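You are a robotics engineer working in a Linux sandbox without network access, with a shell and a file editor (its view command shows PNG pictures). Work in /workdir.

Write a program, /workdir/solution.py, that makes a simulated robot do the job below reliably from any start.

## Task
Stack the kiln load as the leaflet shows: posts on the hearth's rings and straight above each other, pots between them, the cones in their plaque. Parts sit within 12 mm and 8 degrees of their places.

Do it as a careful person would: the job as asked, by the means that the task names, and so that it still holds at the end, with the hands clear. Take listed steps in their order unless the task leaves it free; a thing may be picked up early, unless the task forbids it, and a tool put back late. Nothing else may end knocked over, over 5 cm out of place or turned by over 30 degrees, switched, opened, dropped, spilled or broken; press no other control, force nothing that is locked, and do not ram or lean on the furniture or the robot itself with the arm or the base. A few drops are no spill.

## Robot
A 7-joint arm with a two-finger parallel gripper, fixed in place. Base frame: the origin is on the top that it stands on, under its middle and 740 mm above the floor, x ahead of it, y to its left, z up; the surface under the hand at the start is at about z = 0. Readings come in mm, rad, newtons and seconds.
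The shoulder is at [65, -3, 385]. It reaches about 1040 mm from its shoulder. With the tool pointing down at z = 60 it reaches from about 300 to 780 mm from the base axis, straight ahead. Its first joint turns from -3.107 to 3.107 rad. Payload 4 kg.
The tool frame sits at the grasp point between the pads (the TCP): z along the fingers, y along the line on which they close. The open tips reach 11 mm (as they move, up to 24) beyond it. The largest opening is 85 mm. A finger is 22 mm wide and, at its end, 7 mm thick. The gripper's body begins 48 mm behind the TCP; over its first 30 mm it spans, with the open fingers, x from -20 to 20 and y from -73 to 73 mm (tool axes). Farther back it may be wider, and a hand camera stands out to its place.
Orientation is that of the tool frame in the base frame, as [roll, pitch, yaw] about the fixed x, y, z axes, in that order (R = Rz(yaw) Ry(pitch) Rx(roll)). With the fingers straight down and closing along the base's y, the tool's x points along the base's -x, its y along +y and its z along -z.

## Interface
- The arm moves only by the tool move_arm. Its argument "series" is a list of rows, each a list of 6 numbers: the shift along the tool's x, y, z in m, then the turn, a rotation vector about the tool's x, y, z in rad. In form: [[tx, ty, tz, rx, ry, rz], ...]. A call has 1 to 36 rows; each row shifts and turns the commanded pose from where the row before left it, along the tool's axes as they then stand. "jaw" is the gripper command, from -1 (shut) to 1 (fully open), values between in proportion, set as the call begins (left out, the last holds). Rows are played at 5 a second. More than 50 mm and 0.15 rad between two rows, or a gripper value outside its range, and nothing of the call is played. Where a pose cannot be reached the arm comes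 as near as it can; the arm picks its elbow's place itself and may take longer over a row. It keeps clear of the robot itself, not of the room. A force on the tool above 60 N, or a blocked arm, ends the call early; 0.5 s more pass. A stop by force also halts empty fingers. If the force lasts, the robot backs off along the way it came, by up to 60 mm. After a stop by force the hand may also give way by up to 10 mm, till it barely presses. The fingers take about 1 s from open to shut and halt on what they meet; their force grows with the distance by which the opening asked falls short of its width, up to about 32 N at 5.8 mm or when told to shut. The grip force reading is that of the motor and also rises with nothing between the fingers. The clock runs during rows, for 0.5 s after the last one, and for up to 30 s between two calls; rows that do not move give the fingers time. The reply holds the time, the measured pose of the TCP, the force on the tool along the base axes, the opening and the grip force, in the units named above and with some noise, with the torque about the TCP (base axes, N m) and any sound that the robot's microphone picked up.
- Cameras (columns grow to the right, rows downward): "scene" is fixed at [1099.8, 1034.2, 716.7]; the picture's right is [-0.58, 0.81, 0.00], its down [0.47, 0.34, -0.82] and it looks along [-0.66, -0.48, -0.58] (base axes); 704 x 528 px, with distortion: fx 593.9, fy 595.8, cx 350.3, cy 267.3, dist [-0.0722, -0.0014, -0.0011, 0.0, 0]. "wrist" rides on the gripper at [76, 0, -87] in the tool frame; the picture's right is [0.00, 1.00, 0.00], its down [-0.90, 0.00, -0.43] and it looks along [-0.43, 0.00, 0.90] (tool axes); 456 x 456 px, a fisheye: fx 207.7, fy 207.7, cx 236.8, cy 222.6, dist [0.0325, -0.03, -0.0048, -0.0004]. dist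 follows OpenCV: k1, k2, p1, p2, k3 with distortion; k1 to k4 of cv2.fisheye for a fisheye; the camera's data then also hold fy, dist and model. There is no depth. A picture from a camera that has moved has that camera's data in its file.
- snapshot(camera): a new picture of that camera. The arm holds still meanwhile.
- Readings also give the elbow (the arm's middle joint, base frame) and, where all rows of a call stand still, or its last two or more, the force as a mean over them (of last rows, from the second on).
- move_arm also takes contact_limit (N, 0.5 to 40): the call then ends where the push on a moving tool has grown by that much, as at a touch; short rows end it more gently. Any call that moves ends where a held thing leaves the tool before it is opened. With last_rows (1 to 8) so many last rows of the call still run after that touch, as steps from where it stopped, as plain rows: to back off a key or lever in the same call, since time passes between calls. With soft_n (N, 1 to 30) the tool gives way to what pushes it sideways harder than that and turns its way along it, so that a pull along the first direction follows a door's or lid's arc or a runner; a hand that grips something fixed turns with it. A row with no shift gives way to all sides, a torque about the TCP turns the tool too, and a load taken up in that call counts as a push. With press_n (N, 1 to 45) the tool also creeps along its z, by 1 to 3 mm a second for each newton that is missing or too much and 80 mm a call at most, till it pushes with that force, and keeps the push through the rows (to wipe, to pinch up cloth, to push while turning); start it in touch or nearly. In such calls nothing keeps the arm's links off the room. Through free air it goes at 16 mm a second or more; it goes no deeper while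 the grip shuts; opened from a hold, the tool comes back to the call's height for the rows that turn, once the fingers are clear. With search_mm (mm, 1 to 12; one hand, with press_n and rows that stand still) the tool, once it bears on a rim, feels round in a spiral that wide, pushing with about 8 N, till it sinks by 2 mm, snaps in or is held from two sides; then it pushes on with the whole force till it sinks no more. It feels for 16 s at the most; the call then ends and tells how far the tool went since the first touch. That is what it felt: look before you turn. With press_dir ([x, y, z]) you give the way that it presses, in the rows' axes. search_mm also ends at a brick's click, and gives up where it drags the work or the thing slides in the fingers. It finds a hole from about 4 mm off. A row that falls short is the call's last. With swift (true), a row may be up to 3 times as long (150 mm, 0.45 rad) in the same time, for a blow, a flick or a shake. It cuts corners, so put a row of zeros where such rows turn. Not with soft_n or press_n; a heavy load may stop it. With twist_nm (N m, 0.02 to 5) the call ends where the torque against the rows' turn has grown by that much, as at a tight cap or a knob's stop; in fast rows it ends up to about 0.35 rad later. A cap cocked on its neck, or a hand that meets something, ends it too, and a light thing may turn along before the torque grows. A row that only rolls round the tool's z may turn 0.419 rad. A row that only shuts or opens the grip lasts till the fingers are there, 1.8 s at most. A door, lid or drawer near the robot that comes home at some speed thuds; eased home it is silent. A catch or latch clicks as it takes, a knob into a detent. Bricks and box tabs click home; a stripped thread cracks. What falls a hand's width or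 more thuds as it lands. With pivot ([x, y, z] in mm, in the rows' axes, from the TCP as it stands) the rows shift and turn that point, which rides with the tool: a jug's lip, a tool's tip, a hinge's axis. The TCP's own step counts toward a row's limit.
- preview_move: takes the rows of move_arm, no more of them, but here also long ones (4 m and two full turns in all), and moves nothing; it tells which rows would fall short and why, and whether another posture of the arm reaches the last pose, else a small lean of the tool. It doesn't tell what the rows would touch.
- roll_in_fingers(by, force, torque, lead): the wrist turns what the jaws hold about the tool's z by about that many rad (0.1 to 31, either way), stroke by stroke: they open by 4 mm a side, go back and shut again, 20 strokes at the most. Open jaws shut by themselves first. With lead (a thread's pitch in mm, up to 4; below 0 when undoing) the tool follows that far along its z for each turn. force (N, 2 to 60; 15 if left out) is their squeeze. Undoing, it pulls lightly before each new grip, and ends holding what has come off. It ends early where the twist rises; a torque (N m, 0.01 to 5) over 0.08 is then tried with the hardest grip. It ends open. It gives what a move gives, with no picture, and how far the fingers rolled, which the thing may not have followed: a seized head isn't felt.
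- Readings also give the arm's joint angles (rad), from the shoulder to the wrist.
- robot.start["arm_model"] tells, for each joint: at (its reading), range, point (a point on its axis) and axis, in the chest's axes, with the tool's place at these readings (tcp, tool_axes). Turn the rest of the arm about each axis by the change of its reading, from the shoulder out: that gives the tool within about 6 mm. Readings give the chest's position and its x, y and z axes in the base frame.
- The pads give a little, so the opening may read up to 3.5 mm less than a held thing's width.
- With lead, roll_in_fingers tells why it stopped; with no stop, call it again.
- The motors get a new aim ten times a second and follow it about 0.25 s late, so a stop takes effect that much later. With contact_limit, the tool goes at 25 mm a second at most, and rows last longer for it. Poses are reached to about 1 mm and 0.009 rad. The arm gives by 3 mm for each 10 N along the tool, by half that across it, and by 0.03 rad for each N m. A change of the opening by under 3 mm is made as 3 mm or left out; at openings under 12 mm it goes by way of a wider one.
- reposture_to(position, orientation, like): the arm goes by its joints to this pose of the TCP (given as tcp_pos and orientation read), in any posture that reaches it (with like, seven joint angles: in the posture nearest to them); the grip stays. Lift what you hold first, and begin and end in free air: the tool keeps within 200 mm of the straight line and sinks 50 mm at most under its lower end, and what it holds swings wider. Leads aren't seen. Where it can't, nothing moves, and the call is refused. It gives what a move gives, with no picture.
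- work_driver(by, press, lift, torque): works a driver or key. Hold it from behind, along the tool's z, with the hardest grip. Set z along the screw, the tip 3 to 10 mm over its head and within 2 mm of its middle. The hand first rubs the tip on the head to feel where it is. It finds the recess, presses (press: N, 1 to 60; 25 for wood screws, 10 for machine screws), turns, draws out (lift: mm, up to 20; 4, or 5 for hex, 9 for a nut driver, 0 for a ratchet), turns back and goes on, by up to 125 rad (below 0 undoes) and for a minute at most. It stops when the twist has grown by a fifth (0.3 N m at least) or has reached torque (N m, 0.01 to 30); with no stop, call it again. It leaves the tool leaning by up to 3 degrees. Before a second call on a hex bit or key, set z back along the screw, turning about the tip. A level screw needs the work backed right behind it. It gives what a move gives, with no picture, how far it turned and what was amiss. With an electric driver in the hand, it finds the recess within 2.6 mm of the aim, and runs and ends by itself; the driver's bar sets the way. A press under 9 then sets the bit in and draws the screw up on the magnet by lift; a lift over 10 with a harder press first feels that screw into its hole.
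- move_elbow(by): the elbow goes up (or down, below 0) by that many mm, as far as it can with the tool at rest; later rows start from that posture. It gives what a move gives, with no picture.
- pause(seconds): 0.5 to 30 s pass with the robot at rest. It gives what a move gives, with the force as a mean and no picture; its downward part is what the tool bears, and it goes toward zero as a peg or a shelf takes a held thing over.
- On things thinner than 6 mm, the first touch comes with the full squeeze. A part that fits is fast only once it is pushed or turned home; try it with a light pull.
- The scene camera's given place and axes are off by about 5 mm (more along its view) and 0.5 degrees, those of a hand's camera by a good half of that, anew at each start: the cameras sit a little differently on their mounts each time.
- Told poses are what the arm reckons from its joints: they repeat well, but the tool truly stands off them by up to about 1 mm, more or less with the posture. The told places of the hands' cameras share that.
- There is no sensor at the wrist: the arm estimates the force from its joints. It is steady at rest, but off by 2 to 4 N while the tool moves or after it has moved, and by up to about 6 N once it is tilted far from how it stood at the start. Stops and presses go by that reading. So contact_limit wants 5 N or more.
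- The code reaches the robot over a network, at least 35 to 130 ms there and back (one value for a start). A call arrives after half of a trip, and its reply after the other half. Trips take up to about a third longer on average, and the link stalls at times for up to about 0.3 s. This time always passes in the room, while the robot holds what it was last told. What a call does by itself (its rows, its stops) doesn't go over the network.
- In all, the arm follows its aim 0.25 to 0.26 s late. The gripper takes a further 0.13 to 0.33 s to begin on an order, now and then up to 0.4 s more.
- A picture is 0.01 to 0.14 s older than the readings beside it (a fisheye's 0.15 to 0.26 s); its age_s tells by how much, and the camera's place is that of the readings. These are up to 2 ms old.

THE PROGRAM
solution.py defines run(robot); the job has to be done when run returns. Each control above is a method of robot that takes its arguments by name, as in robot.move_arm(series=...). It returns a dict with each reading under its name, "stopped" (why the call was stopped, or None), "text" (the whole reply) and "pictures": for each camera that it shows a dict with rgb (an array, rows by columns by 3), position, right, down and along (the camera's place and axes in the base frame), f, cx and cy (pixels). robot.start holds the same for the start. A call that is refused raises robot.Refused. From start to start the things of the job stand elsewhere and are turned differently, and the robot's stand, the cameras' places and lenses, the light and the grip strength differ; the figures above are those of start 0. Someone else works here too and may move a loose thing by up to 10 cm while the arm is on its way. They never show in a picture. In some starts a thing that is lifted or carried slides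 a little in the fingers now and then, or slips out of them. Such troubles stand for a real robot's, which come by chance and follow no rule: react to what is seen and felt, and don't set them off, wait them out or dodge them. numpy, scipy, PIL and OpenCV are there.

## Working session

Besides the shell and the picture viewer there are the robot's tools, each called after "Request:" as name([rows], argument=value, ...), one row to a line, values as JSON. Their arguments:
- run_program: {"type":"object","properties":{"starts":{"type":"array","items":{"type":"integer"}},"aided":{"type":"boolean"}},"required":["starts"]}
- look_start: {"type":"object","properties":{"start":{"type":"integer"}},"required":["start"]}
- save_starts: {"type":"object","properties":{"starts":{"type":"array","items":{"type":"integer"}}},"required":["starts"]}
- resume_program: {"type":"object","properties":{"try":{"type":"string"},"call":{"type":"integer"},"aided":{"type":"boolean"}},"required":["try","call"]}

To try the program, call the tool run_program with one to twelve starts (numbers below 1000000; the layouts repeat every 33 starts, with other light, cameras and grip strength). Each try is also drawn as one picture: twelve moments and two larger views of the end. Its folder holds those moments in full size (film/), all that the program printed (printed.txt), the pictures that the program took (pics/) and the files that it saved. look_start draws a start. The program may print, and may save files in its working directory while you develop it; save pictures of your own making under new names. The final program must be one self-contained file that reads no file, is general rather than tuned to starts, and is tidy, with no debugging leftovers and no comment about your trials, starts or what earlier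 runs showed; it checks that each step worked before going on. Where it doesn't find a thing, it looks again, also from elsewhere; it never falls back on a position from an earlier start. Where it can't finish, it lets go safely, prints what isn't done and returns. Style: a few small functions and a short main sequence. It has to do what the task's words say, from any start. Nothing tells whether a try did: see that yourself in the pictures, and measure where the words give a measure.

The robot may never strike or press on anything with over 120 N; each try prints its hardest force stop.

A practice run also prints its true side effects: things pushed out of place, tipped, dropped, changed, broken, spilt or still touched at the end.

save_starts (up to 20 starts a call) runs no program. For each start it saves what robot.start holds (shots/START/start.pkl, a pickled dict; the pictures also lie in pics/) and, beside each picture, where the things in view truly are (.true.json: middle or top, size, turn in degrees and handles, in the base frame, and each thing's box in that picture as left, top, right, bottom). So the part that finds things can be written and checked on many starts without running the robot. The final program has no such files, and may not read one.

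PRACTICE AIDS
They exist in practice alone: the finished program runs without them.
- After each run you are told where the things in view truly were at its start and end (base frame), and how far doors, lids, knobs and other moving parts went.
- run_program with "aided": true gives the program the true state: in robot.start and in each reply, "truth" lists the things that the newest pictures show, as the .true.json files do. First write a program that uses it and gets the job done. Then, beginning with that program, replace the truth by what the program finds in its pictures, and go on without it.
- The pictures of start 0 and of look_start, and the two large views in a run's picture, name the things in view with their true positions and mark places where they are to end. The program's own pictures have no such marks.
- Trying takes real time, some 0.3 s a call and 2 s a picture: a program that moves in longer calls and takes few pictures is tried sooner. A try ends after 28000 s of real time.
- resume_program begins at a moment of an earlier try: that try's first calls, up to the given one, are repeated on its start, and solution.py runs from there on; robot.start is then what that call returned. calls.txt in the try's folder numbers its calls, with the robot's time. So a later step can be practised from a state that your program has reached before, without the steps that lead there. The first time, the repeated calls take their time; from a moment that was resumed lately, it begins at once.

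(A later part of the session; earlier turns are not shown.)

Request:
run_program(starts=[0,2,3,4,13,15,29,10], aided=true)

```text
start 0: the program ran to its end; ended at 1445 s after 699 calls; force stops 0; side effects: none; picture: runs/036_start0/film.png
truly, at the start (base frame, mm): tall kiln post middle [598.0, 325.0, 42.0], turned -180.0 degrees; sake cup middle [745.0, 252.0, 23.0], turned -97.0 degrees; tall kiln post middle [598.0, 400.0, 42.0], turned -180.0 degrees; sake cup middle [668.0, 368.0, 35.0], turned -172.0 degrees; tall kiln post middle [598.0, 475.0, 42.0], turned -180.0 degrees; sake cup middle [663.0, 489.0, 35.0], turned -180.0 degrees; round kiln shelf middle [800.0, 380.0, 56.0], turned -180.0 degrees; short kiln post middle [302.0, 325.0, 32.0], turned 180.0 degrees; sauce dish middle [208.0, 313.0, 26.0], turned -96.0 degrees; short kiln post middle [302.0, 400.0, 32.0], turned 180.0 degrees; sauce dish middle [210.0, 486.0, 26.0], turned -26.0 degrees; short kiln post middle [302.0, 475.0, 32.0], turned -180.0 degrees; sauce dish middle [82.0, 601.0, 26.0], turned 149.0 degrees; round kiln shelf middle [100.0, 380.0, 56.0], turned -180.0 degrees; bud vase middle [706.0, 574.0, 43.0], turned -104.0 degrees; bud vase middle [610.0, 591.0, 43.0], turned 169.0 degrees
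truly, at the end (base frame, mm): tall kiln post middle [449.0, 335.0, 78.0], turned -165.0 degrees; sake cup middle [494.0, 372.0, 71.0], turned 144.0 degrees; tall kiln post middle [507.0, 434.0, 78.0], turned -180.0 degrees; tall kiln post middle [391.0, 433.0, 78.0], turned -180.0 degrees; sake cup middle [450.0, 453.0, 71.0], turned 165.0 degrees; round kiln shelf middle [448.0, 401.0, 112.0], turned -165.0 degrees; short kiln post middle [389.0, 434.0, 136.0], turned 150.0 degrees; sauce dish middle [403.0, 373.0, 130.0], turned -110.0 degrees; short kiln post middle [508.0, 433.0, 136.0], turned 166.0 degrees; sauce dish middle [449.0, 453.0, 130.0], turned -61.0 degrees; short kiln post middle [447.0, 335.0, 136.0], turned 150.0 degrees; sauce dish middle [495.0, 374.0, 130.0], turned 119.0 degrees; round kiln shelf middle [588.0, 362.0, 72.0], turned 28.0 degrees; bud vase middle [706.0, 574.0, 43.0], turned -104.0 degrees; bud vase middle [610.0, 591.0, 43.0], turned 169.0 degrees; cone plaque middle [290.0, 576.0, 20.0], turned 77.0 degrees
Looking again: no cup was found that can be brought to its place.
Looking again: no cup was found that can be brought to its place.
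Looking again: no cup was found that can be brought to its place.
Looking again: no cup was found that can be brought to its place.
Looking again: the shelf did not come to stand.
Looking again: a short post has moved.
Looking again: no shelf was found that can be brought to its place.
Looking again: no shelf was found that can be brought to its place.
Looking again: no shelf was found that can be brought to its place.
Looking again: no shelf was found that can be brought to its place.
Looking again: no shelf was found that can be brought to its place.
Not in place: shelf, vase, vase, plaque, yellow cone, orange cone, purple cone.

start 2: the program ran to its end; ended at 799 s after 417 calls; force stops 0; side effects: none; picture: runs/036_start2/film.png
truly, at the start (base frame, mm): tall kiln post middle [598.0, 325.0, 42.0], turned -180.0 degrees; sake cup middle [663.0, 325.0, 35.0], turned 180.0 degrees; tall kiln post middle [593.0, 420.0, 42.0], turned -91.0 degrees; sake cup middle [663.0, 407.0, 35.0], turned -180.0 degrees; tall kiln post middle [598.0, 475.0, 42.0], turned -180.0 degrees; sake cup middle [663.0, 489.0, 35.0], turned -180.0 degrees; round kiln shelf middle [800.0, 380.0, 56.0], turned -180.0 degrees; short kiln post middle [302.0, 325.0, 32.0], turned 180.0 degrees; sauce dish middle [183.0, 274.0, 21.0], turned -105.0 degrees; short kiln post middle [302.0, 400.0, 32.0], turned 180.0 degrees; sauce dish middle [417.0, 589.0, 26.0], turned -157.0 degrees; short kiln post middle [302.0, 475.0, 32.0], turned -180.0 degrees; sauce dish middle [132.0, 628.0, 20.0], turned 109.0 degrees; round kiln shelf middle [100.0, 380.0, 56.0], turned -180.0 degrees; bud vase middle [514.0, 570.0, 43.0], turned -67.0 degrees; bud vase middle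 [665.0, 572.0, 43.0], turned -116.0 degrees
truly, at the end (base frame, mm): tall kiln post middle [508.0, 434.0, 78.0], turned -91.0 degrees; sake cup middle [495.0, 374.0, 71.0], turned 179.0 degrees; round kiln shelf middle [450.0, 400.0, 112.0], turned -161.0 degrees; short kiln post middle [393.0, 434.0, 136.0], turned 164.0 degrees; round kiln shelf middle [473.0, 398.0, 160.0], turned 20.0 degrees; bud vase middle [514.0, 570.0, 43.0], turned -66.0 degrees; bud vase middle [665.0, 572.0, 43.0], turned -116.0 degrees; cone plaque middle [285.0, 565.0, 20.0], turned -180.0 degrees; yellow witness cone middle [65.0, 543.0, 42.0], turned -180.0 degrees; orange witness cone middle [175.0, 543.0, 42.0], turned -180.0 degrees; purple witness cone middle [120.0, 543.0, 42.0], turned -180.0 degrees; kiln hearth middle [450.0, 400.0, 30.0], turned -180.0 degrees; kiln ware board middle [450.0, 450.0, 26.0], turned -180.0 degrees; kiln leaflet middle [449.0, 132.0, 133.0], turned 174.0 degrees
Looking again: the shelf is not where it was put.
Looking again: no shelf was found that can be brought to its place.
Looking again: no shelf was found that can be brought to its place.
Looking again: no shelf was found that can be brought to its place.
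Looking again: no shelf was found that can be brought to its place.
Not in place: shelf, vase, vase, plaque, yellow cone, orange cone, purple cone.

start 3: the program ran to its end; ended at 691 s after 378 calls; force stops 0; side effects: none; picture: runs/036_start3/film.png
truly, at the start (base frame, mm): tall kiln post middle [498.0, 325.0, 42.0], turned -180.0 degrees; sake cup middle [563.0, 325.0, 35.0], turned 180.0 degrees; tall kiln post middle [498.0, 400.0, 42.0], turned -180.0 degrees; sake cup middle [567.0, 468.0, 35.0], turned -13.0 degrees; tall kiln post middle [498.0, 475.0, 42.0], turned -180.0 degrees; sake cup middle [628.0, 250.0, 23.0], turned 175.0 degrees; round kiln shelf middle [700.0, 380.0, 56.0], turned -180.0 degrees; short kiln post middle [202.0, 325.0, 32.0], turned 180.0 degrees; sauce dish middle [111.0, 326.0, 26.0], turned 93.0 degrees; short kiln post middle [202.0, 400.0, 32.0], turned 180.0 degrees; sauce dish middle [137.0, 407.0, 26.0], turned -180.0 degrees; short kiln post middle [202.0, 475.0, 32.0], turned -180.0 degrees; sauce dish middle [282.0, 590.0, 26.0], turned -83.0 degrees; round kiln shelf middle [0.0, 380.0, 56.0], turned -180.0 degrees; bud vase middle [569.0, 600.0, 43.0], turned -134.0 degrees; bud vase middle [725.0, 561.0, 43.0], turned -36.0 degrees
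truly, at the end (base frame, mm): round kiln shelf middle [349.0, 401.0, 112.0], turned 100.0 degrees; round kiln shelf middle [350.0, 400.0, 160.0], turned 8.0 degrees; bud vase middle [569.0, 600.0, 43.0], turned -134.0 degrees; bud vase middle [725.0, 561.0, 43.0], turned -36.0 degrees; cone plaque middle [185.0, 565.0, 20.0], turned 180.0 degrees; yellow witness cone middle [-28.0, 520.0, 42.0], turned -9.0 degrees; orange witness cone middle [75.0, 543.0, 42.0], turned 180.0 degrees; purple witness cone middle [20.0, 543.0, 42.0], turned 180.0 degrees; kiln hearth middle [350.0, 400.0, 30.0], turned 180.0 degrees; kiln ware board middle [350.0, 450.0, 26.0], turned 180.0 degrees; kiln leaflet middle [345.0, 126.0, 133.0], turned 172.0 degrees
Looking again: the shelf is not where it was put.
enough

start 4: the program ran to its end; ended at 863 s after 336 calls; force stops 0; side effects: none; picture: runs/036_start4/film.png
truly, at the start (base frame, mm): tall kiln post middle [591.0, 242.0, 42.0], turned 73.0 degrees; sake cup middle [663.0, 225.0, 35.0], turned -180.0 degrees; tall kiln post middle [608.0, 289.0, 42.0], turned 164.0 degrees; sake cup middle [663.0, 307.0, 35.0], turned -180.0 degrees; tall kiln post middle [604.0, 366.0, 42.0], turned -178.0 degrees; sake cup middle [663.0, 389.0, 35.0], turned -180.0 degrees; round kiln shelf middle [800.0, 280.0, 56.0], turned -180.0 degrees; short kiln post middle [302.0, 225.0, 32.0], turned 180.0 degrees; sauce dish middle [228.0, 194.0, 26.0], turned 81.0 degrees; short kiln post middle [302.0, 300.0, 32.0], turned 180.0 degrees; sauce dish middle [237.0, 307.0, 26.0], turned -180.0 degrees; short kiln post middle [302.0, 375.0, 32.0], turned -180.0 degrees; sauce dish middle [378.0, 487.0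, 26.0], turned 94.0 degrees; round kiln shelf middle [100.0, 280.0, 56.0], turned -180.0 degrees; bud vase middle [635.0, 497.0, 43.0], turned 140.0 degrees; bud vase middle [806.0, 423.0, 43.0], turned -52.0 degrees
truly, at the end (base frame, mm): sake cup middle [405.0, 274.0, 71.0], turned -165.0 degrees; tall kiln post middle [394.0, 334.0, 78.0], turned 179.0 degrees; sake cup middle [450.0, 353.0, 71.0], turned -165.0 degrees; round kiln shelf middle [489.0, 293.0, 112.0], turned -163.0 degrees; short kiln post middle [302.0, 225.0, 32.0], turned -180.0 degrees; sauce dish middle [228.0, 194.0, 26.0], turned 81.0 degrees; short kiln post middle [302.0, 300.0, 32.0], turned -180.0 degrees; sauce dish middle [237.0, 307.0, 26.0], turned -180.0 degrees; short kiln post middle [302.0, 375.0, 32.0], turned -180.0 degrees; sauce dish middle [378.0, 487.0, 26.0], turned 94.0 degrees; round kiln shelf middle [100.0, 280.0, 56.0], turned -180.0 degrees; bud vase middle [635.0, 497.0, 43.0], turned 140.0 degrees; bud vase middle [806.0, 423.0, 43.0], turned -52.0 degrees; cone plaque middle [285.0, 465.0, 20.0], turned -180.0 degrees; yellow witness cone middle [45.0, 436.0, 42.0], turned -144.0 degrees; orange witness cone middle [175.0, 443.0, 42.0], turned -180.0 degrees
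Looking again: the shelf did not come to stand.
Looking again: no tall post was found that can be brought to its place.
Looking again: no tall post was found that can be brought to its place.
Looking again: no tall post was found that can be brought to its place.
Looking again: no tall post was found that can be brought to its place.
Not in place: tall post, tall post, cup, cup, cup, shelf, short post, short post, short post, dish, dish, dish, shelf, vase, vase, plaque, yellow cone, orange cone, purple cone.

start 13: the program ran to its end; ended at 899 s after 354 calls; force stops 0; side effects: none; picture: runs/036_start13/film.png
truly, at the start (base frame, mm): tall kiln post middle [548.0, 325.0, 42.0], turned -180.0 degrees; sake cup middle [613.0, 325.0, 35.0], turned 180.0 degrees; tall kiln post middle [536.0, 391.0, 42.0], turned -62.0 degrees; sake cup middle [621.0, 411.0, 35.0], turned -102.0 degrees; tall kiln post middle [548.0, 475.0, 42.0], turned -180.0 degrees; sake cup middle [616.0, 518.0, 35.0], turned -87.0 degrees; round kiln shelf middle [750.0, 380.0, 56.0], turned -180.0 degrees; short kiln post middle [242.0, 344.0, 32.0], turned 97.0 degrees; sauce dish middle [170.0, 318.0, 26.0], turned 42.0 degrees; short kiln post middle [252.0, 400.0, 32.0], turned 180.0 degrees; sauce dish middle [187.0, 407.0, 26.0], turned -180.0 degrees; short kiln post middle [252.0, 475.0, 32.0], turned 180.0 degrees; sauce dish middle [187.0, 489.0, 26.0], turned -180.0 degrees; round kiln shelf middle [50.0, 380.0, 56.0], turned -180.0 degrees; bud vase middle [606.0, 583.0, 43.0], turned 164.0 degrees; bud vase middle [756.0, 609.0, 43.0], turned -95.0 degrees
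truly, at the end (base frame, mm): sake cup middle [354.0, 374.0, 71.0], turned -165.0 degrees; tall kiln post middle [342.0, 433.0, 78.0], turned -47.0 degrees; sake cup middle [399.0, 453.0, 71.0], turned -87.0 degrees; round kiln shelf middle [433.0, 391.0, 112.0], turned 82.0 degrees; short kiln post middle [242.0, 344.0, 32.0], turned 97.0 degrees; sauce dish middle [170.0, 318.0, 26.0], turned 42.0 degrees; short kiln post middle [252.0, 400.0, 32.0], turned 180.0 degrees; sauce dish middle [187.0, 407.0, 26.0], turned 180.0 degrees; short kiln post middle [252.0, 475.0, 32.0], turned 180.0 degrees; sauce dish middle [187.0, 489.0, 26.0], turned 180.0 degrees; round kiln shelf middle [50.0, 380.0, 56.0], turned 180.0 degrees; bud vase middle [606.0, 583.0, 43.0], turned 164.0 degrees; bud vase middle [756.0, 609.0, 43.0], turned -95.0 degrees; cone plaque middle [235.0, 565.0, 20.0], turned 180.0 degrees; yellow witness cone middle [15.0, 543.0, 42.0], turned 180.0 degrees; orange witness cone middle [125.0, 543.0, 42.0], turned 180.0 degrees
Looking again: the cup is not where it was.
Looking again: stopped in row 3: the held thing left the tool; the commanded pose is now the measured one.
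Looking again: no tall post was found that can be brought to its place.
Looking again: no tall post was found that can be brought to its place.
Looking again: no tall post was found that can be brought to its place.
Looking again: no tall post was found that can be brought to its place.
Not in place: tall post, tall post, cup, cup, cup, shelf, short post, short post, short post, dish, dish, dish, shelf, vase, vase, plaque, yellow cone, orange cone, purple cone.

start 15: the program ran to its end; ended at 857 s after 347 calls; force stops 0; side effects: none; picture: runs/036_start15/film.png
truly, at the start (base frame, mm): tall kiln post middle [582.0, -264.0, 42.0], turned 135.0 degrees; sake cup middle [618.0, -309.0, 35.0], turned 17.0 degrees; tall kiln post middle [635.0, -210.0, 42.0], turned 135.0 degrees; sake cup middle [686.0, -251.0, 35.0], turned 135.0 degrees; tall kiln post middle [702.0, -144.0, 42.0], turned -96.0 degrees; sake cup middle [744.0, -193.0, 35.0], turned 135.0 degrees; round kiln shelf middle [764.0, -367.0, 56.0], turned 135.0 degrees; short kiln post middle [373.0, -54.0, 32.0], turned 135.0 degrees; sauce dish middle [374.0, 43.0, 26.0], turned 12.0 degrees; short kiln post middle [426.0, -1.0, 32.0], turned 135.0 degrees; sauce dish middle [389.0, 306.0, 26.0], turned 135.0 degrees; short kiln post middle [479.0, 52.0, 32.0], turned 135.0 degrees; sauce dish middle [443.0, 108.0, 26.0], turned 135.0 degrees; round kiln shelf middle [269.0, 127.0, 56.0], turned 135.0 degrees; bud vase middle [810.0, -121.0, 43.0], turned 37.0 degrees; bud vase middle [897.0, -232.0, 43.0], turned 42.0 degrees
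truly, at the end (base frame, mm): tall kiln post middle [514.0, -42.0, 78.0], turned 149.0 degrees; sake cup middle [480.0, -93.0, 71.0], turned 31.0 degrees; sake cup middle [568.0, -69.0, 71.0], turned 135.0 degrees; tall kiln post middle [596.0, -124.0, 78.0], turned -97.0 degrees; round kiln shelf middle [543.0, -125.0, 112.0], turned 103.0 degrees; short kiln post middle [373.0, -54.0, 32.0], turned 135.0 degrees; sauce dish middle [374.0, 43.0, 26.0], turned 12.0 degrees; short kiln post middle [426.0, -1.0, 32.0], turned 135.0 degrees; sauce dish middle [389.0, 306.0, 26.0], turned 135.0 degrees; short kiln post middle [479.0, 52.0, 32.0], turned 135.0 degrees; sauce dish middle [443.0, 108.0, 26.0], turned 135.0 degrees; round kiln shelf middle [269.0, 127.0, 56.0], turned 135.0 degrees; bud vase middle [810.0, -121.0, 43.0], turned 37.0 degrees; bud vase middle [897.0, -232.0, 43.0], turned 42.0 degrees; cone plaque middle [530.0, 127.0, 20.0], turned 135.0 degrees; yellow witness cone middle [359.0, 267.0, 42.0], turned 135.0 degrees
Looking again: the shelf is not where it was put.
Looking again: a short post has moved.
Looking again: no tall post was found that can be brought to its place.
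Looking again: no tall post was found that can be brought to its place.
Looking again: no tall post was found that can be brought to its place.
Not in place: tall post, tall post, tall post, cup, cup, cup, shelf, short post, short post, short post, dish, dish, dish, shelf, vase, vase, plaque, yellow cone, orange cone, purple cone.

start 29: the program ran to its end; ended at 593 s after 295 calls; force stops 0; side effects: none; picture: runs/036_start29/film.png
truly, at the start (base frame, mm): tall kiln post middle [598.0, 225.0, 42.0], turned -180.0 degrees; sake cup middle [663.0, 225.0, 35.0], turned 180.0 degrees; tall kiln post middle [598.0, 300.0, 42.0], turned -180.0 degrees; sake cup middle [662.0, 291.0, 35.0], turned -11.0 degrees; tall kiln post middle [598.0, 375.0, 42.0], turned -180.0 degrees; sake cup middle [663.0, 389.0, 35.0], turned -180.0 degrees; round kiln shelf middle [800.0, 280.0, 56.0], turned -180.0 degrees; short kiln post middle [302.0, 225.0, 32.0], turned 180.0 degrees; sauce dish middle [213.0, 203.0, 26.0], turned 156.0 degrees; short kiln post middle [302.0, 300.0, 32.0], turned 180.0 degrees; sauce dish middle [214.0, 309.0, 26.0], turned -22.0 degrees; short kiln post middle [302.0, 375.0, 32.0], turned -180.0 degrees; sauce dish middle [237.0, 389.0, 26.0], turned -180.0 degrees; round kiln shelf middle [100.0, 280.0, 56.0], turned -180.0 degrees; bud vase middle [838.0, 450.0, 43.0], turned 84.0 degrees; bud vase middle [696.0, 513.0, 43.0], turned 138.0 degrees
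truly, at the end (base frame, mm): tall kiln post middle [506.0, 334.0, 78.0], turned 177.0 degrees; sake cup middle [404.0, 274.0, 71.0], turned -169.0 degrees; tall kiln post middle [392.0, 335.0, 78.0], turned -165.0 degrees; sake cup middle [450.0, 354.0, 71.0], turned 3.0 degrees; tall kiln post middle [448.0, 236.0, 78.0], turned -179.0 degrees; sake cup middle [484.0, 273.0, 71.0], turned 151.0 degrees; round kiln shelf middle [572.0, 248.0, 59.0], turned -150.0 degrees; short kiln post middle [302.0, 225.0, 32.0], turned -180.0 degrees; sauce dish middle [213.0, 203.0, 26.0], turned 156.0 degrees; short kiln post middle [302.0, 300.0, 32.0], turned -180.0 degrees; sauce dish middle [214.0, 309.0, 26.0], turned -22.0 degrees; short kiln post middle [302.0, 375.0, 32.0], turned -180.0 degrees; sauce dish middle [237.0, 389.0, 26.0], turned -180.0 degrees; round kiln shelf middle [100.0, 280.0, 56.0], turned -180.0 degrees; bud vase middle [838.0, 450.0, 43.0], turned 84.0 degrees; bud vase middle [696.0, 513.0, 43.0], turned 139.0 degrees
Looking again: the cup is not where it was.
Looking again: the shelf did not come to stand.
Looking again: no shelf was found that can be brought to its place.
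Looking again: no shelf was found that can be brought to its place.
Looking again: no shelf was found that can be brought to its place.
Looking again: no shelf was found that can be brought to its place.
Looking again: no shelf was found that can be brought to its place.
Not in place: shelf, short post, short post, short post, dish, dish, dish, shelf, vase, vase, plaque, yellow cone, orange cone, purple cone.

start 10: the program ran to its end; ended at 897 s after 473 calls; force stops 0; side effects: none; picture: runs/036_start10/film.png
truly, at the start (base frame, mm): tall kiln post middle [598.0, 325.0, 42.0], turned -180.0 degrees; sake cup middle [663.0, 325.0, 35.0], turned 180.0 degrees; tall kiln post middle [598.0, 400.0, 42.0], turned -180.0 degrees; sake cup middle [663.0, 407.0, 35.0], turned -180.0 degrees; tall kiln post middle [598.0, 475.0, 42.0], turned -180.0 degrees; sake cup middle [663.0, 489.0, 35.0], turned -180.0 degrees; round kiln shelf middle [800.0, 380.0, 56.0], turned -180.0 degrees; short kiln post middle [302.0, 325.0, 32.0], turned 180.0 degrees; sauce dish middle [237.0, 325.0, 26.0], turned -180.0 degrees; short kiln post middle [290.0, 409.0, 32.0], turned -1.0 degrees; sauce dish middle [237.0, 407.0, 26.0], turned -180.0 degrees; short kiln post middle [302.0, 475.0, 32.0], turned -180.0 degrees; sauce dish middle [431.0, 589.0, 26.0], turned -112.0 degrees; round kiln shelf middle [100.0, 380.0, 56.0], turned -180.0 degrees; bud vase middle [549.0, 579.0, 43.0], turned -54.0 degrees; bud vase middle [694.0, 559.0, 43.0], turned -4.0 degrees
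truly, at the end (base frame, mm): tall kiln post middle [507.0, 434.0, 78.0], turned -180.0 degrees; sake cup middle [496.0, 374.0, 71.0], turned 180.0 degrees; round kiln shelf middle [448.0, 402.0, 112.0], turned 111.0 degrees; short kiln post middle [391.0, 434.0, 136.0], turned 150.0 degrees; sauce dish middle [496.0, 374.0, 130.0], turned -128.0 degrees; short kiln post middle [506.0, 436.0, 136.0], turned -2.0 degrees; sauce dish middle [403.0, 374.0, 130.0], turned 165.0 degrees; short kiln post middle [450.0, 335.0, 136.0], turned -164.0 degrees; sauce dish middle [450.0, 453.0, 130.0], turned -96.0 degrees; round kiln shelf middle [669.0, 347.0, 16.0], turned 127.0 degrees; bud vase middle [549.0, 579.0, 43.0], turned -54.0 degrees; bud vase middle [694.0, 559.0, 43.0], turned -4.0 degrees; cone plaque middle [285.0, 565.0, 20.0], turned 180.0 degrees; yellow witness cone middle [75.0, 553.0, 42.0], turned 68.0 degrees; orange witness cone middle [175.0, 543.0, 42.0], turned 180.0 degrees; purple witness cone middle [120.0, 543.0, 42.0], turned 180.0 degrees
Looking again: stopped in row 4: the held thing left the tool; the commanded pose is now the measured one.
Looking again: no shelf was found that can be brought to its place.
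Looking again: no shelf was found that can be brought to its place.
Looking again: no shelf was found that can be brought to its place.
Looking again: no shelf was found that can be brought to its place.
Looking again: no shelf was found that can be brought to its place.
Not in place: shelf, vase, vase, plaque, yellow cone, orange cone, purple cone.
```

```bash
cd /workdir && cp tmp/final_v12.py solution.py; for s in 0 2 3 4 13 15 29 10; do echo "== $s"; awk '/SHALLOW/{p=14} p>0&&/SHALLOW|up |TRUE (held|again)|touch|refit shelf|TROUBLE|found shelf|AGAIN|from shelf/{print; p--} /STEP (short|vase)/{p=0}' runs/036_start$s/log.txt | awk '!/TRUE/ || $7+0>120 || /\] [1-9]/' | grep -v -E "TRUE.* (100|99|101|44|45|43)\.\] 0" | sed 's/round kiln //; s/  */ /g' | cut -c1-95 | uniq | head -24; done
```

```text
== 0
 SHALLOW 10 shut 8.1
 up 25 8.1
 up 252.83738786825057 8.1 31.5
 TRUE held shelf [ 10. 0. 233.] 5
 touch [-0.14 0.32 -4.04] [-0.5, 0.2, -1.2] False 8.1
 refit shelf [ 8.08 -1.21 0. ] 0.0 [0.92 0.91 1. ] [456.65 398.46 108. ]
 from shelf [456.65 398.46 108. ] to [448.57 399.67 108. ] tilt 87 86 width 8
 AGAIN width 8.1 cost 0
 TRUE again shelf [ 2. 1. 230.] 5
 touch [ 0.56 -0.08 -4.84] [0.1, 0.8, 0.7] False 8.1
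 refit shelf [0.85 0.09 0. ] 0.0 [0.93 0.9 1. ] [449.42 399.76 108. ]
 SHALLOW 21 shut 8.1
 up 25 8.5
 up 360.83738786825063 9.2 31.7
 TRUE held shelf [ 5. -1. 297.] 37
 touch [0.76 0.12 5.26] [0.2, -0.4, 0.5] True 0.0
TROUBLE the shelf did not come to stand 389
 refit shelf [-2.2 0.92 0. ] 0.0 [0.72 0.37 3.33] [447.23 400.68 108. ]
 refit shelf [-2.22 0.97 0. ] 0.0 [0.73 0.31 4.63] [447.2 400.73 108. ]
== 2
 SHALLOW 14 shut 8.0
 up 25 8.0
 up 252.8373878682507 8.0 31.4
 TRUE held shelf [ 12. -2. 233.] 5
 touch [ 0.38 0.24 -4.14] [-2.0, 0.8, 0.8] False 8.0
 refit shelf [13.06 -1.14 0. ] 0.0 [0.89 0.93 1. ] [463.59 399.53 108. ]
 from shelf [463.59 399.53 108. ] to [450.54 400.67 108. ] tilt 87 86 width 8
 AGAIN width 8.0 cost 1000
 TRUE again shelf [ 0. 0. 230.] 4
 touch [ 0.06 0.27 -4.09] [-1.6, 0.8, 0.9] False 8.0
 refit shelf [ 0.35 -0.48 0. ] 0.0 [0.9 0.94 1. ] [450.88 400.19 108. ]
 SHALLOW 18 shut 8.0
 up 25 8.4
 up 365.8373878682507 8.8 32.0
 TRUE held shelf [ 10. -1. 310.] 30
 touch [-0.07 -0.09 -3.64] [-1.8, 1.9, 1.9] False 8.0
 refit shelf [0.21 0.74 0. ] 0.0 [0.09 0.93 1. ] [450.75 401.41 156. ]
TROUBLE the shelf is not where it was put 336
 refit shelf [-0.17 -0.54 0. ] 0.0 [0.15 0.91 3.31] [450.37 400.13 156. ]
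 found shelf [473.8 397.57 160. ] 0 0.78
TROUBLE no shelf was found that can be brought to its place 353
 found shelf [473.87 397.4 160. ] 0 0.79
TROUBLE no shelf was found that can be brought to its place 369
 found shelf [473.91 397.43 160. ] 0 0.79
== 3
 SHALLOW 18 shut 8.0
 up 25 8.0
 up 342.8373878682505 8.4 38.9
 TRUE held shelf [ 19. -2. 316.] 10
 touch [ 0.5 0.65 -3.54] [0.4, 0.5, 1.3] True 8.0
 refit shelf [ 0.42 -0.99 0. ] 0.0 [0.17 0.93 1. ] [351.03 398.87 108. ]
TROUBLE the shelf is not where it was put 163
 refit shelf [ 2.39 -0.5 0. ] 0.0 [0.23 0.92 3.36] [353.01 399.36 108. ]
 found shelf [ 1.88 379.3 56. ] 0 0.92
 found shelf [370.33 395.48 112. ] 0 0.86
 from shelf [370.33 395.48 108. ] to [350.62 399.86 108. ] tilt 87 86 width 8
 AGAIN width 8.0 cost 1000
 TRUE again shelf [ 0. 0. 230.] 5
 touch [ 0.18 0.58 -4.19] [0.5, 1.2, -0.1] False 8.0
 SHALLOW 14 shut 8.0
 up 25 8.0
 up 383.8373878682507 8.0 38.7
 TRUE held shelf [ 15. -2. 365.] 5
 touch [ 0.85 0.12 -2.94] [1.7, 1.8, -1.3] False 8.0
 refit shelf [15.99 -2.06 0. ] 0.0 [0.87 0.93 1. ] [366.6 397.8 156. ]
 from shelf [366.6 397.8 156. ] to [350.62 399.86 156. ] tilt 87 86 width 8
 AGAIN width 8.0 cost 1000
 TRUE again shelf [ 0. -1. 278.] 4
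 touch [ 0.18 -0.02 -4.29] [1.6, 1.4, -1.7] False 8.0
== 4
 SHALLOW 21 shut 8.0
 up 25 8.4
 up 254.83738786825057 8.8 26.2
 TRUE held shelf [ 9. -0. 196.] 32
 touch [1.18 0.13 0.96] [1.7, -2.6, 1.7] True 0.0
TROUBLE the shelf did not come to stand 154
 refit cup [ 1.32 -0.03 0. ] 0.0 [0.24 0.37 3. ] [451.74 352.02 48. ]
 refit cup [-4.11 3.01 0. ] 0.0 [0.01 0.39 3.94] [493.27 277.81 48. ]
 refit cup [ 1.55 -0.01 0. ] 0.0 [0.38 0.44 3. ] [406.83 274.38 48. ]
 found shelf [100.95 279.42 56. ] 0 0.82
 guess cup standing [270.67 460.37 34.36] 31 0.42
 guess cup standing [406.22 274.87 71. ] 0 0.38
 guess cup standing [769.53 296.11 74.86] 36 0.37
 guess cup lying [321.13 462.78 33.01] 82 0.41
== 13
 SHALLOW 20 shut 8.0
 up 25 8.0
TROUBLE stopped in row 3: the held thing left the tool; the commanded pose is now the measured 
 refit cup [-3.5 3.08 0. ] 0.0 [0.03 0.29 3.98] [441.45 375.65 48. ]
 refit cup [ 0.13 -0. 0. ] 0.0 [0.26 0.37 3. ] [399.59 451.47 48. ]
 refit cup [0.54 0.54 0. ] 0.0 [0.26 0.37 3.32] [354.14 373.3 48. ]
 found shelf [ 50.14 379.51 56. ] 0 0.9
 guess cup standing [220.18 559.81 34.78] 31 0.35
 guess cup lying [728.02 393.47 71.96] 95 0.41
 found shelf [ 50.26 379.55 56. ] 0 0.91
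 guess cup standing [350.94 373.57 71. ] 0 0.33
TROUBLE no tall post was found that can be brought to its place 214
 found shelf [ 50.14 379.61 56. ] 0 0.9
 guess cup standing [219.85 559.32 35.17] 37 0.32
== 15
 SHALLOW 16 shut 8.2
 up 25 8.6
 up 289.8373878682506 10.1 28.8
 TRUE held shelf [ 5. -1. 226.] 36
 touch [ 0.43 -0.13 -4.24] [2.1, 0.7, 1.6] False 8.2
 refit shelf [ 1.08 -3.38 0. ] 0.0 [0.25 0.87 1. ] [ 532.58 -110.22 108. ]
TROUBLE the shelf is not where it was put 168
 refit shelf [-0.17 -1.54 0. ] 0.0 [0.23 0.64 3.44] [ 531.33 -108.38 108. ]
 found shelf [271.06 126.35 56. ] 0 0.93
 found shelf [ 544.4 -126.51 112. ] 0 0.84
 from shelf [ 544.4 -126.51 108. ] to [ 531.5 -106.85 108. ] tilt 87 86 width 8
TROUBLE a short post has moved 194
 found shelf [271.17 126.23 56. ] 0 0.93
 refit cup [-3. 6.43 0. ] 0.0 [0.04 0.39 7.42] [ 542.06 -149.67 48. ]
== 29
 SHALLOW 22 shut 8.1
 up 25 8.1
 up 257.8373878682507 8.1 44.2
 TRUE held shelf [ 19. -2. 219.] 18
 touch [-0.38 0.45 10.16] [-2.3, -0.4, -3.5] True 0.0
TROUBLE the shelf did not come to stand 179
 refit cup [-7.29 -0.37 0. ] 0.0 [0.69 0.78 3.93] [485.8 273.38 48. ]
 refit cup [ 0.41 -0.07 0. ] 0.0 [0.95 0.9 3. ] [449.64 353.82 48. ]
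 refit cup [ 0.58 -0.04 0. ] 0.0 [0.95 0.87 3. ] [403.33 273.92 48. ]
 found shelf [ 99.17 280.44 56. ] 0 0.84
 found shelf [565.17 247.98 50.08] 23 0.47
 touch [-0.05 0.38 0.12] [-0.9, 0.7, 0.9] True 25.7
TROUBLE no shelf was found that can be brought to its place 215
 refit cup [-0.07 -0.1 0. ] 0.0 [0.96 0.9 3. ] [449.57 353.72 48. ]
== 10
 SHALLOW 12 shut 8.0
 up 25 8.0
 up 338.83738786825074 8.0 40.8
 TRUE held shelf [ 16. -3. 319.] 6
 touch [ 0.58 0.11 -3.24] [-0.5, -2.3, -1.0] False 8.0
 refit shelf [13.73 -3.36 0. ] 0.0 [0.87 0.78 1. ] [462.17 396.85 108. ]
 from shelf [462.17 396.85 108. ] to [448.44 400.21 108. ] tilt 87 86 width 8
 AGAIN width 8.0 cost 0
 TRUE again shelf [ 3. -0. 231.] 4
 touch [-0.12 0.31 -3.94] [-1.3, -2.8, -1.2] False 8.0
 refit shelf [-0.78 -0.24 0. ] 0.0 [0.93 0.79 1. ] [447.67 399.97 108. ]
 SHALLOW 23 shut 8.0
 up 25 8.0
TROUBLE stopped in row 4: the held thing left the tool; the commanded pose is now the measured 
 refit shelf [-1.39 1.11 0. ] 0.0 [0.71 0.36 3.37] [446.28 401.08 108. ]
 found shelf [667.72 347.6 16. ] 0 0.79
```

```bash
cd /workdir && awk '/STEP cup/{c++} c>=1 && c<=9' runs/036_start0/log.txt | grep -v -E "guess|picture|found (shelf|dish|vase|tall|short|plaque|yel|ora|pur)|refit tall" | sed 's/  */ /g' | cut -c1-120 | uniq -c | head -64; grep "found cup" runs/036_start0/log.txt | head -6
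```

```text
      1 STEP cup [448.48 452.21 48. ] 0 3 2
      1  options 1658 [3, 3, 3]
      1  from cup [661.34 488.37 12. ] to [448.48 452.21 48. ] tilt 15 15 width 48
      1  refit cup [0.79 0.07 0. ] 0.0 [0.97 0.94 1. ] [662.13 488.44 12. ]
      1  refit cup [-0.09 -0.27 0. ] 0.0 [0.97 0.94 1. ] [662.03 488.17 12. ]
      1  grip 46.0 31.6 [-0.2, 0.6, 0.8] [ 0.09 0.02 -0.78]
      1  lifted 46.0 [0.55, 0.62, -0.86]
      1  touch [-0.33 0.19 0.88] [-0.6, 0.6, 2.0] True 46.0
      1  refit cup [-0.03 -0.09 0. ] 0.0 [0.96 0.94 1. ] [448.46 452.12 48. ]
      1 STEP cup [403.11 373.33 48. ] 0 2 1
      1  options 1252 [5, 5, 5]
      1  from cup [666.92 367.7 12. ] to [403.11 373.33 48. ] tilt 15 15 width 48
      1  refit cup [-0.38 -0.24 0. ] 0.0 [0.98 0.97 1. ] [666.54 367.46 12. ]
      1  refit cup [-0.35 -0.11 0. ] 0.0 [0.97 0.96 1. ] [666.2 367.35 12. ]
      1  grip 47.2 31.3 [1.1, 1.2, -0.3] [ 0.17 -0.15 -0.24]
      1  lifted 47.2 [1.34, 1.08, -1.52]
      1  touch [-0.41 0.51 0.48] [0.6, 1.6, 0.5] True 47.2
      1  refit cup [-1.17 -0.82 0. ] 0.0 [0.97 0.94 1. ] [401.95 372.52 48. ]
      1 STEP cup [494.11 373.48 48. ] 0 1 0
     34  options 0 []
      1 TROUBLE no cup was found that can be brought to its place 109
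      1  refit cup [ 0.5 -0.6 0. ] 0.0 [0.96 0.9 3. ] [402.45 371.91 48. ]
      1  refit cup [ 0.11 -0.04 0. ] 0.0 [0.95 0.89 3. ] [448.57 452.08 48. ]
      1  found cup [742.86 251. 23.06] 174 0.82
      1 STEP cup [494.11 373.48 48. ] 0 1 0
     34  options 0 []
      1 TROUBLE no cup was found that can be brought to its place 125
      1  refit cup [-0.03 0.15 0. ] 0.0 [0.95 0.89 3. ] [402.42 372.07 48. ]
      1  refit cup [-0.06 0.13 0. ] 0.0 [0.95 0.88 3. ] [448.5 452.21 48. ]
      1  found cup [743.55 250.18 22.6 ] 173 0.84
      1 STEP cup [494.11 373.48 48. ] 0 1 0
     34  options 0 []
      1 TROUBLE no cup was found that can be brought to its place 141
      1  refit cup [-0.01 -0.1 0. ] 0.0 [0.95 0.9 3. ] [402.41 371.97 48. ]
      1  refit cup [-0. -0.06 0. ] 0.0 [0.95 0.89 3. ] [448.5 452.15 48. ]
      1  found cup [743.31 250.38 22.97] 173 0.84
      1 STEP cup [494.11 373.48 48. ] 0 1 0
     34  options 0 []
      1 TROUBLE no cup was found that can be brought to its place 157
      1  refit cup [ 0.08 -0.09 0. ] 0.0 [0.96 0.91 3. ] [402.5 371.88 48. ]
      1  refit cup [ 0.06 -0.19 0. ] 0.0 [0.95 0.89 3. ] [448.57 451.97 48. ]
      1  found cup [737.5 254.55 23. ] 0 0.82
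      1 STEP cup [494.11 373.48 48. ] 0 1 1
      1  options 393 [52, 53, 53]
      1  from cup [737.5 254.55 0. ] to [494.11 373.48 48. ] tilt 0 0 width 48
      1  refit cup [ 6.04 -3.45 0. ] 0.0 [0.97 0.93 1. ] [743.54 251.11 0. ]
      1  refit cup [0.19 0.2 0. ] 0.0 [0.97 0.92 1. ] [743.73 251.31 0. ]
      1  grip 47.6 30.8 [1.6, 0.3, 0.8] [-0.14 -0.42 -1.04]
      1  lifted 47.6 [1.35, 1.76, -0.28]
      1  touch [-0.31 -0.08 0.84] [0.5, 0.3, 0.4] True 47.6
      1  refit cup [-1.86 -0.75 0. ] 0.0 [0.95 0.94 1. ] [492.25 372.72 48. ]
      1 STEP shelf [448.57 399.67 108. ] 0 1 1
      1  options 344 [232, 232, 232]
      1  from shelf [797.91 379.88 52. ] to [448.57 399.67 108. ] tilt 62 86 width 8
      1  refit shelf [ 1.76 -1.33 0. ] 0.0 [0.89 0.88 0.89] [799.67 378.55 52. ]
      1  grip 20.0 32.1 [-1.3, -0.4, 3.6] [ 1.61 5.07 -2.4 ]
      1  lifted 8.1 [3.7, -0.13, -2.08]
      1  touch [ 0.06 0.02 -4.14] [-0.1, 0.1, -0.1] False 8.1
      1  SHALLOW 10 shut 8.1
      1  up 25 8.1
      1  up 252.83738786825057 8.1 31.5
      1  TRUE held round kiln shelf [ 10. 0. 233.] 5
      1  touch [-0.14 0.32 -4.04] [-0.5, 0.2, -1.2] False 8.1
      1  refit shelf [ 8.08 -1.21 0. ] 0.0 [0.92 0.91 1. ] [456.65 398.46 108. ]
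   found cup [661.36 488.1   35.  ] 0 0.89
   found cup [667.  367.7  35. ] 0 0.89
   found cup [737.11 254.21  23.  ] 0 0.8
   found cup [666.92 367.7   35.  ] 0 0.89
   found cup [661.34 488.37  35.  ] 0 0.89
   found cup [745.08 248.58  22.85] 170 0.85
```

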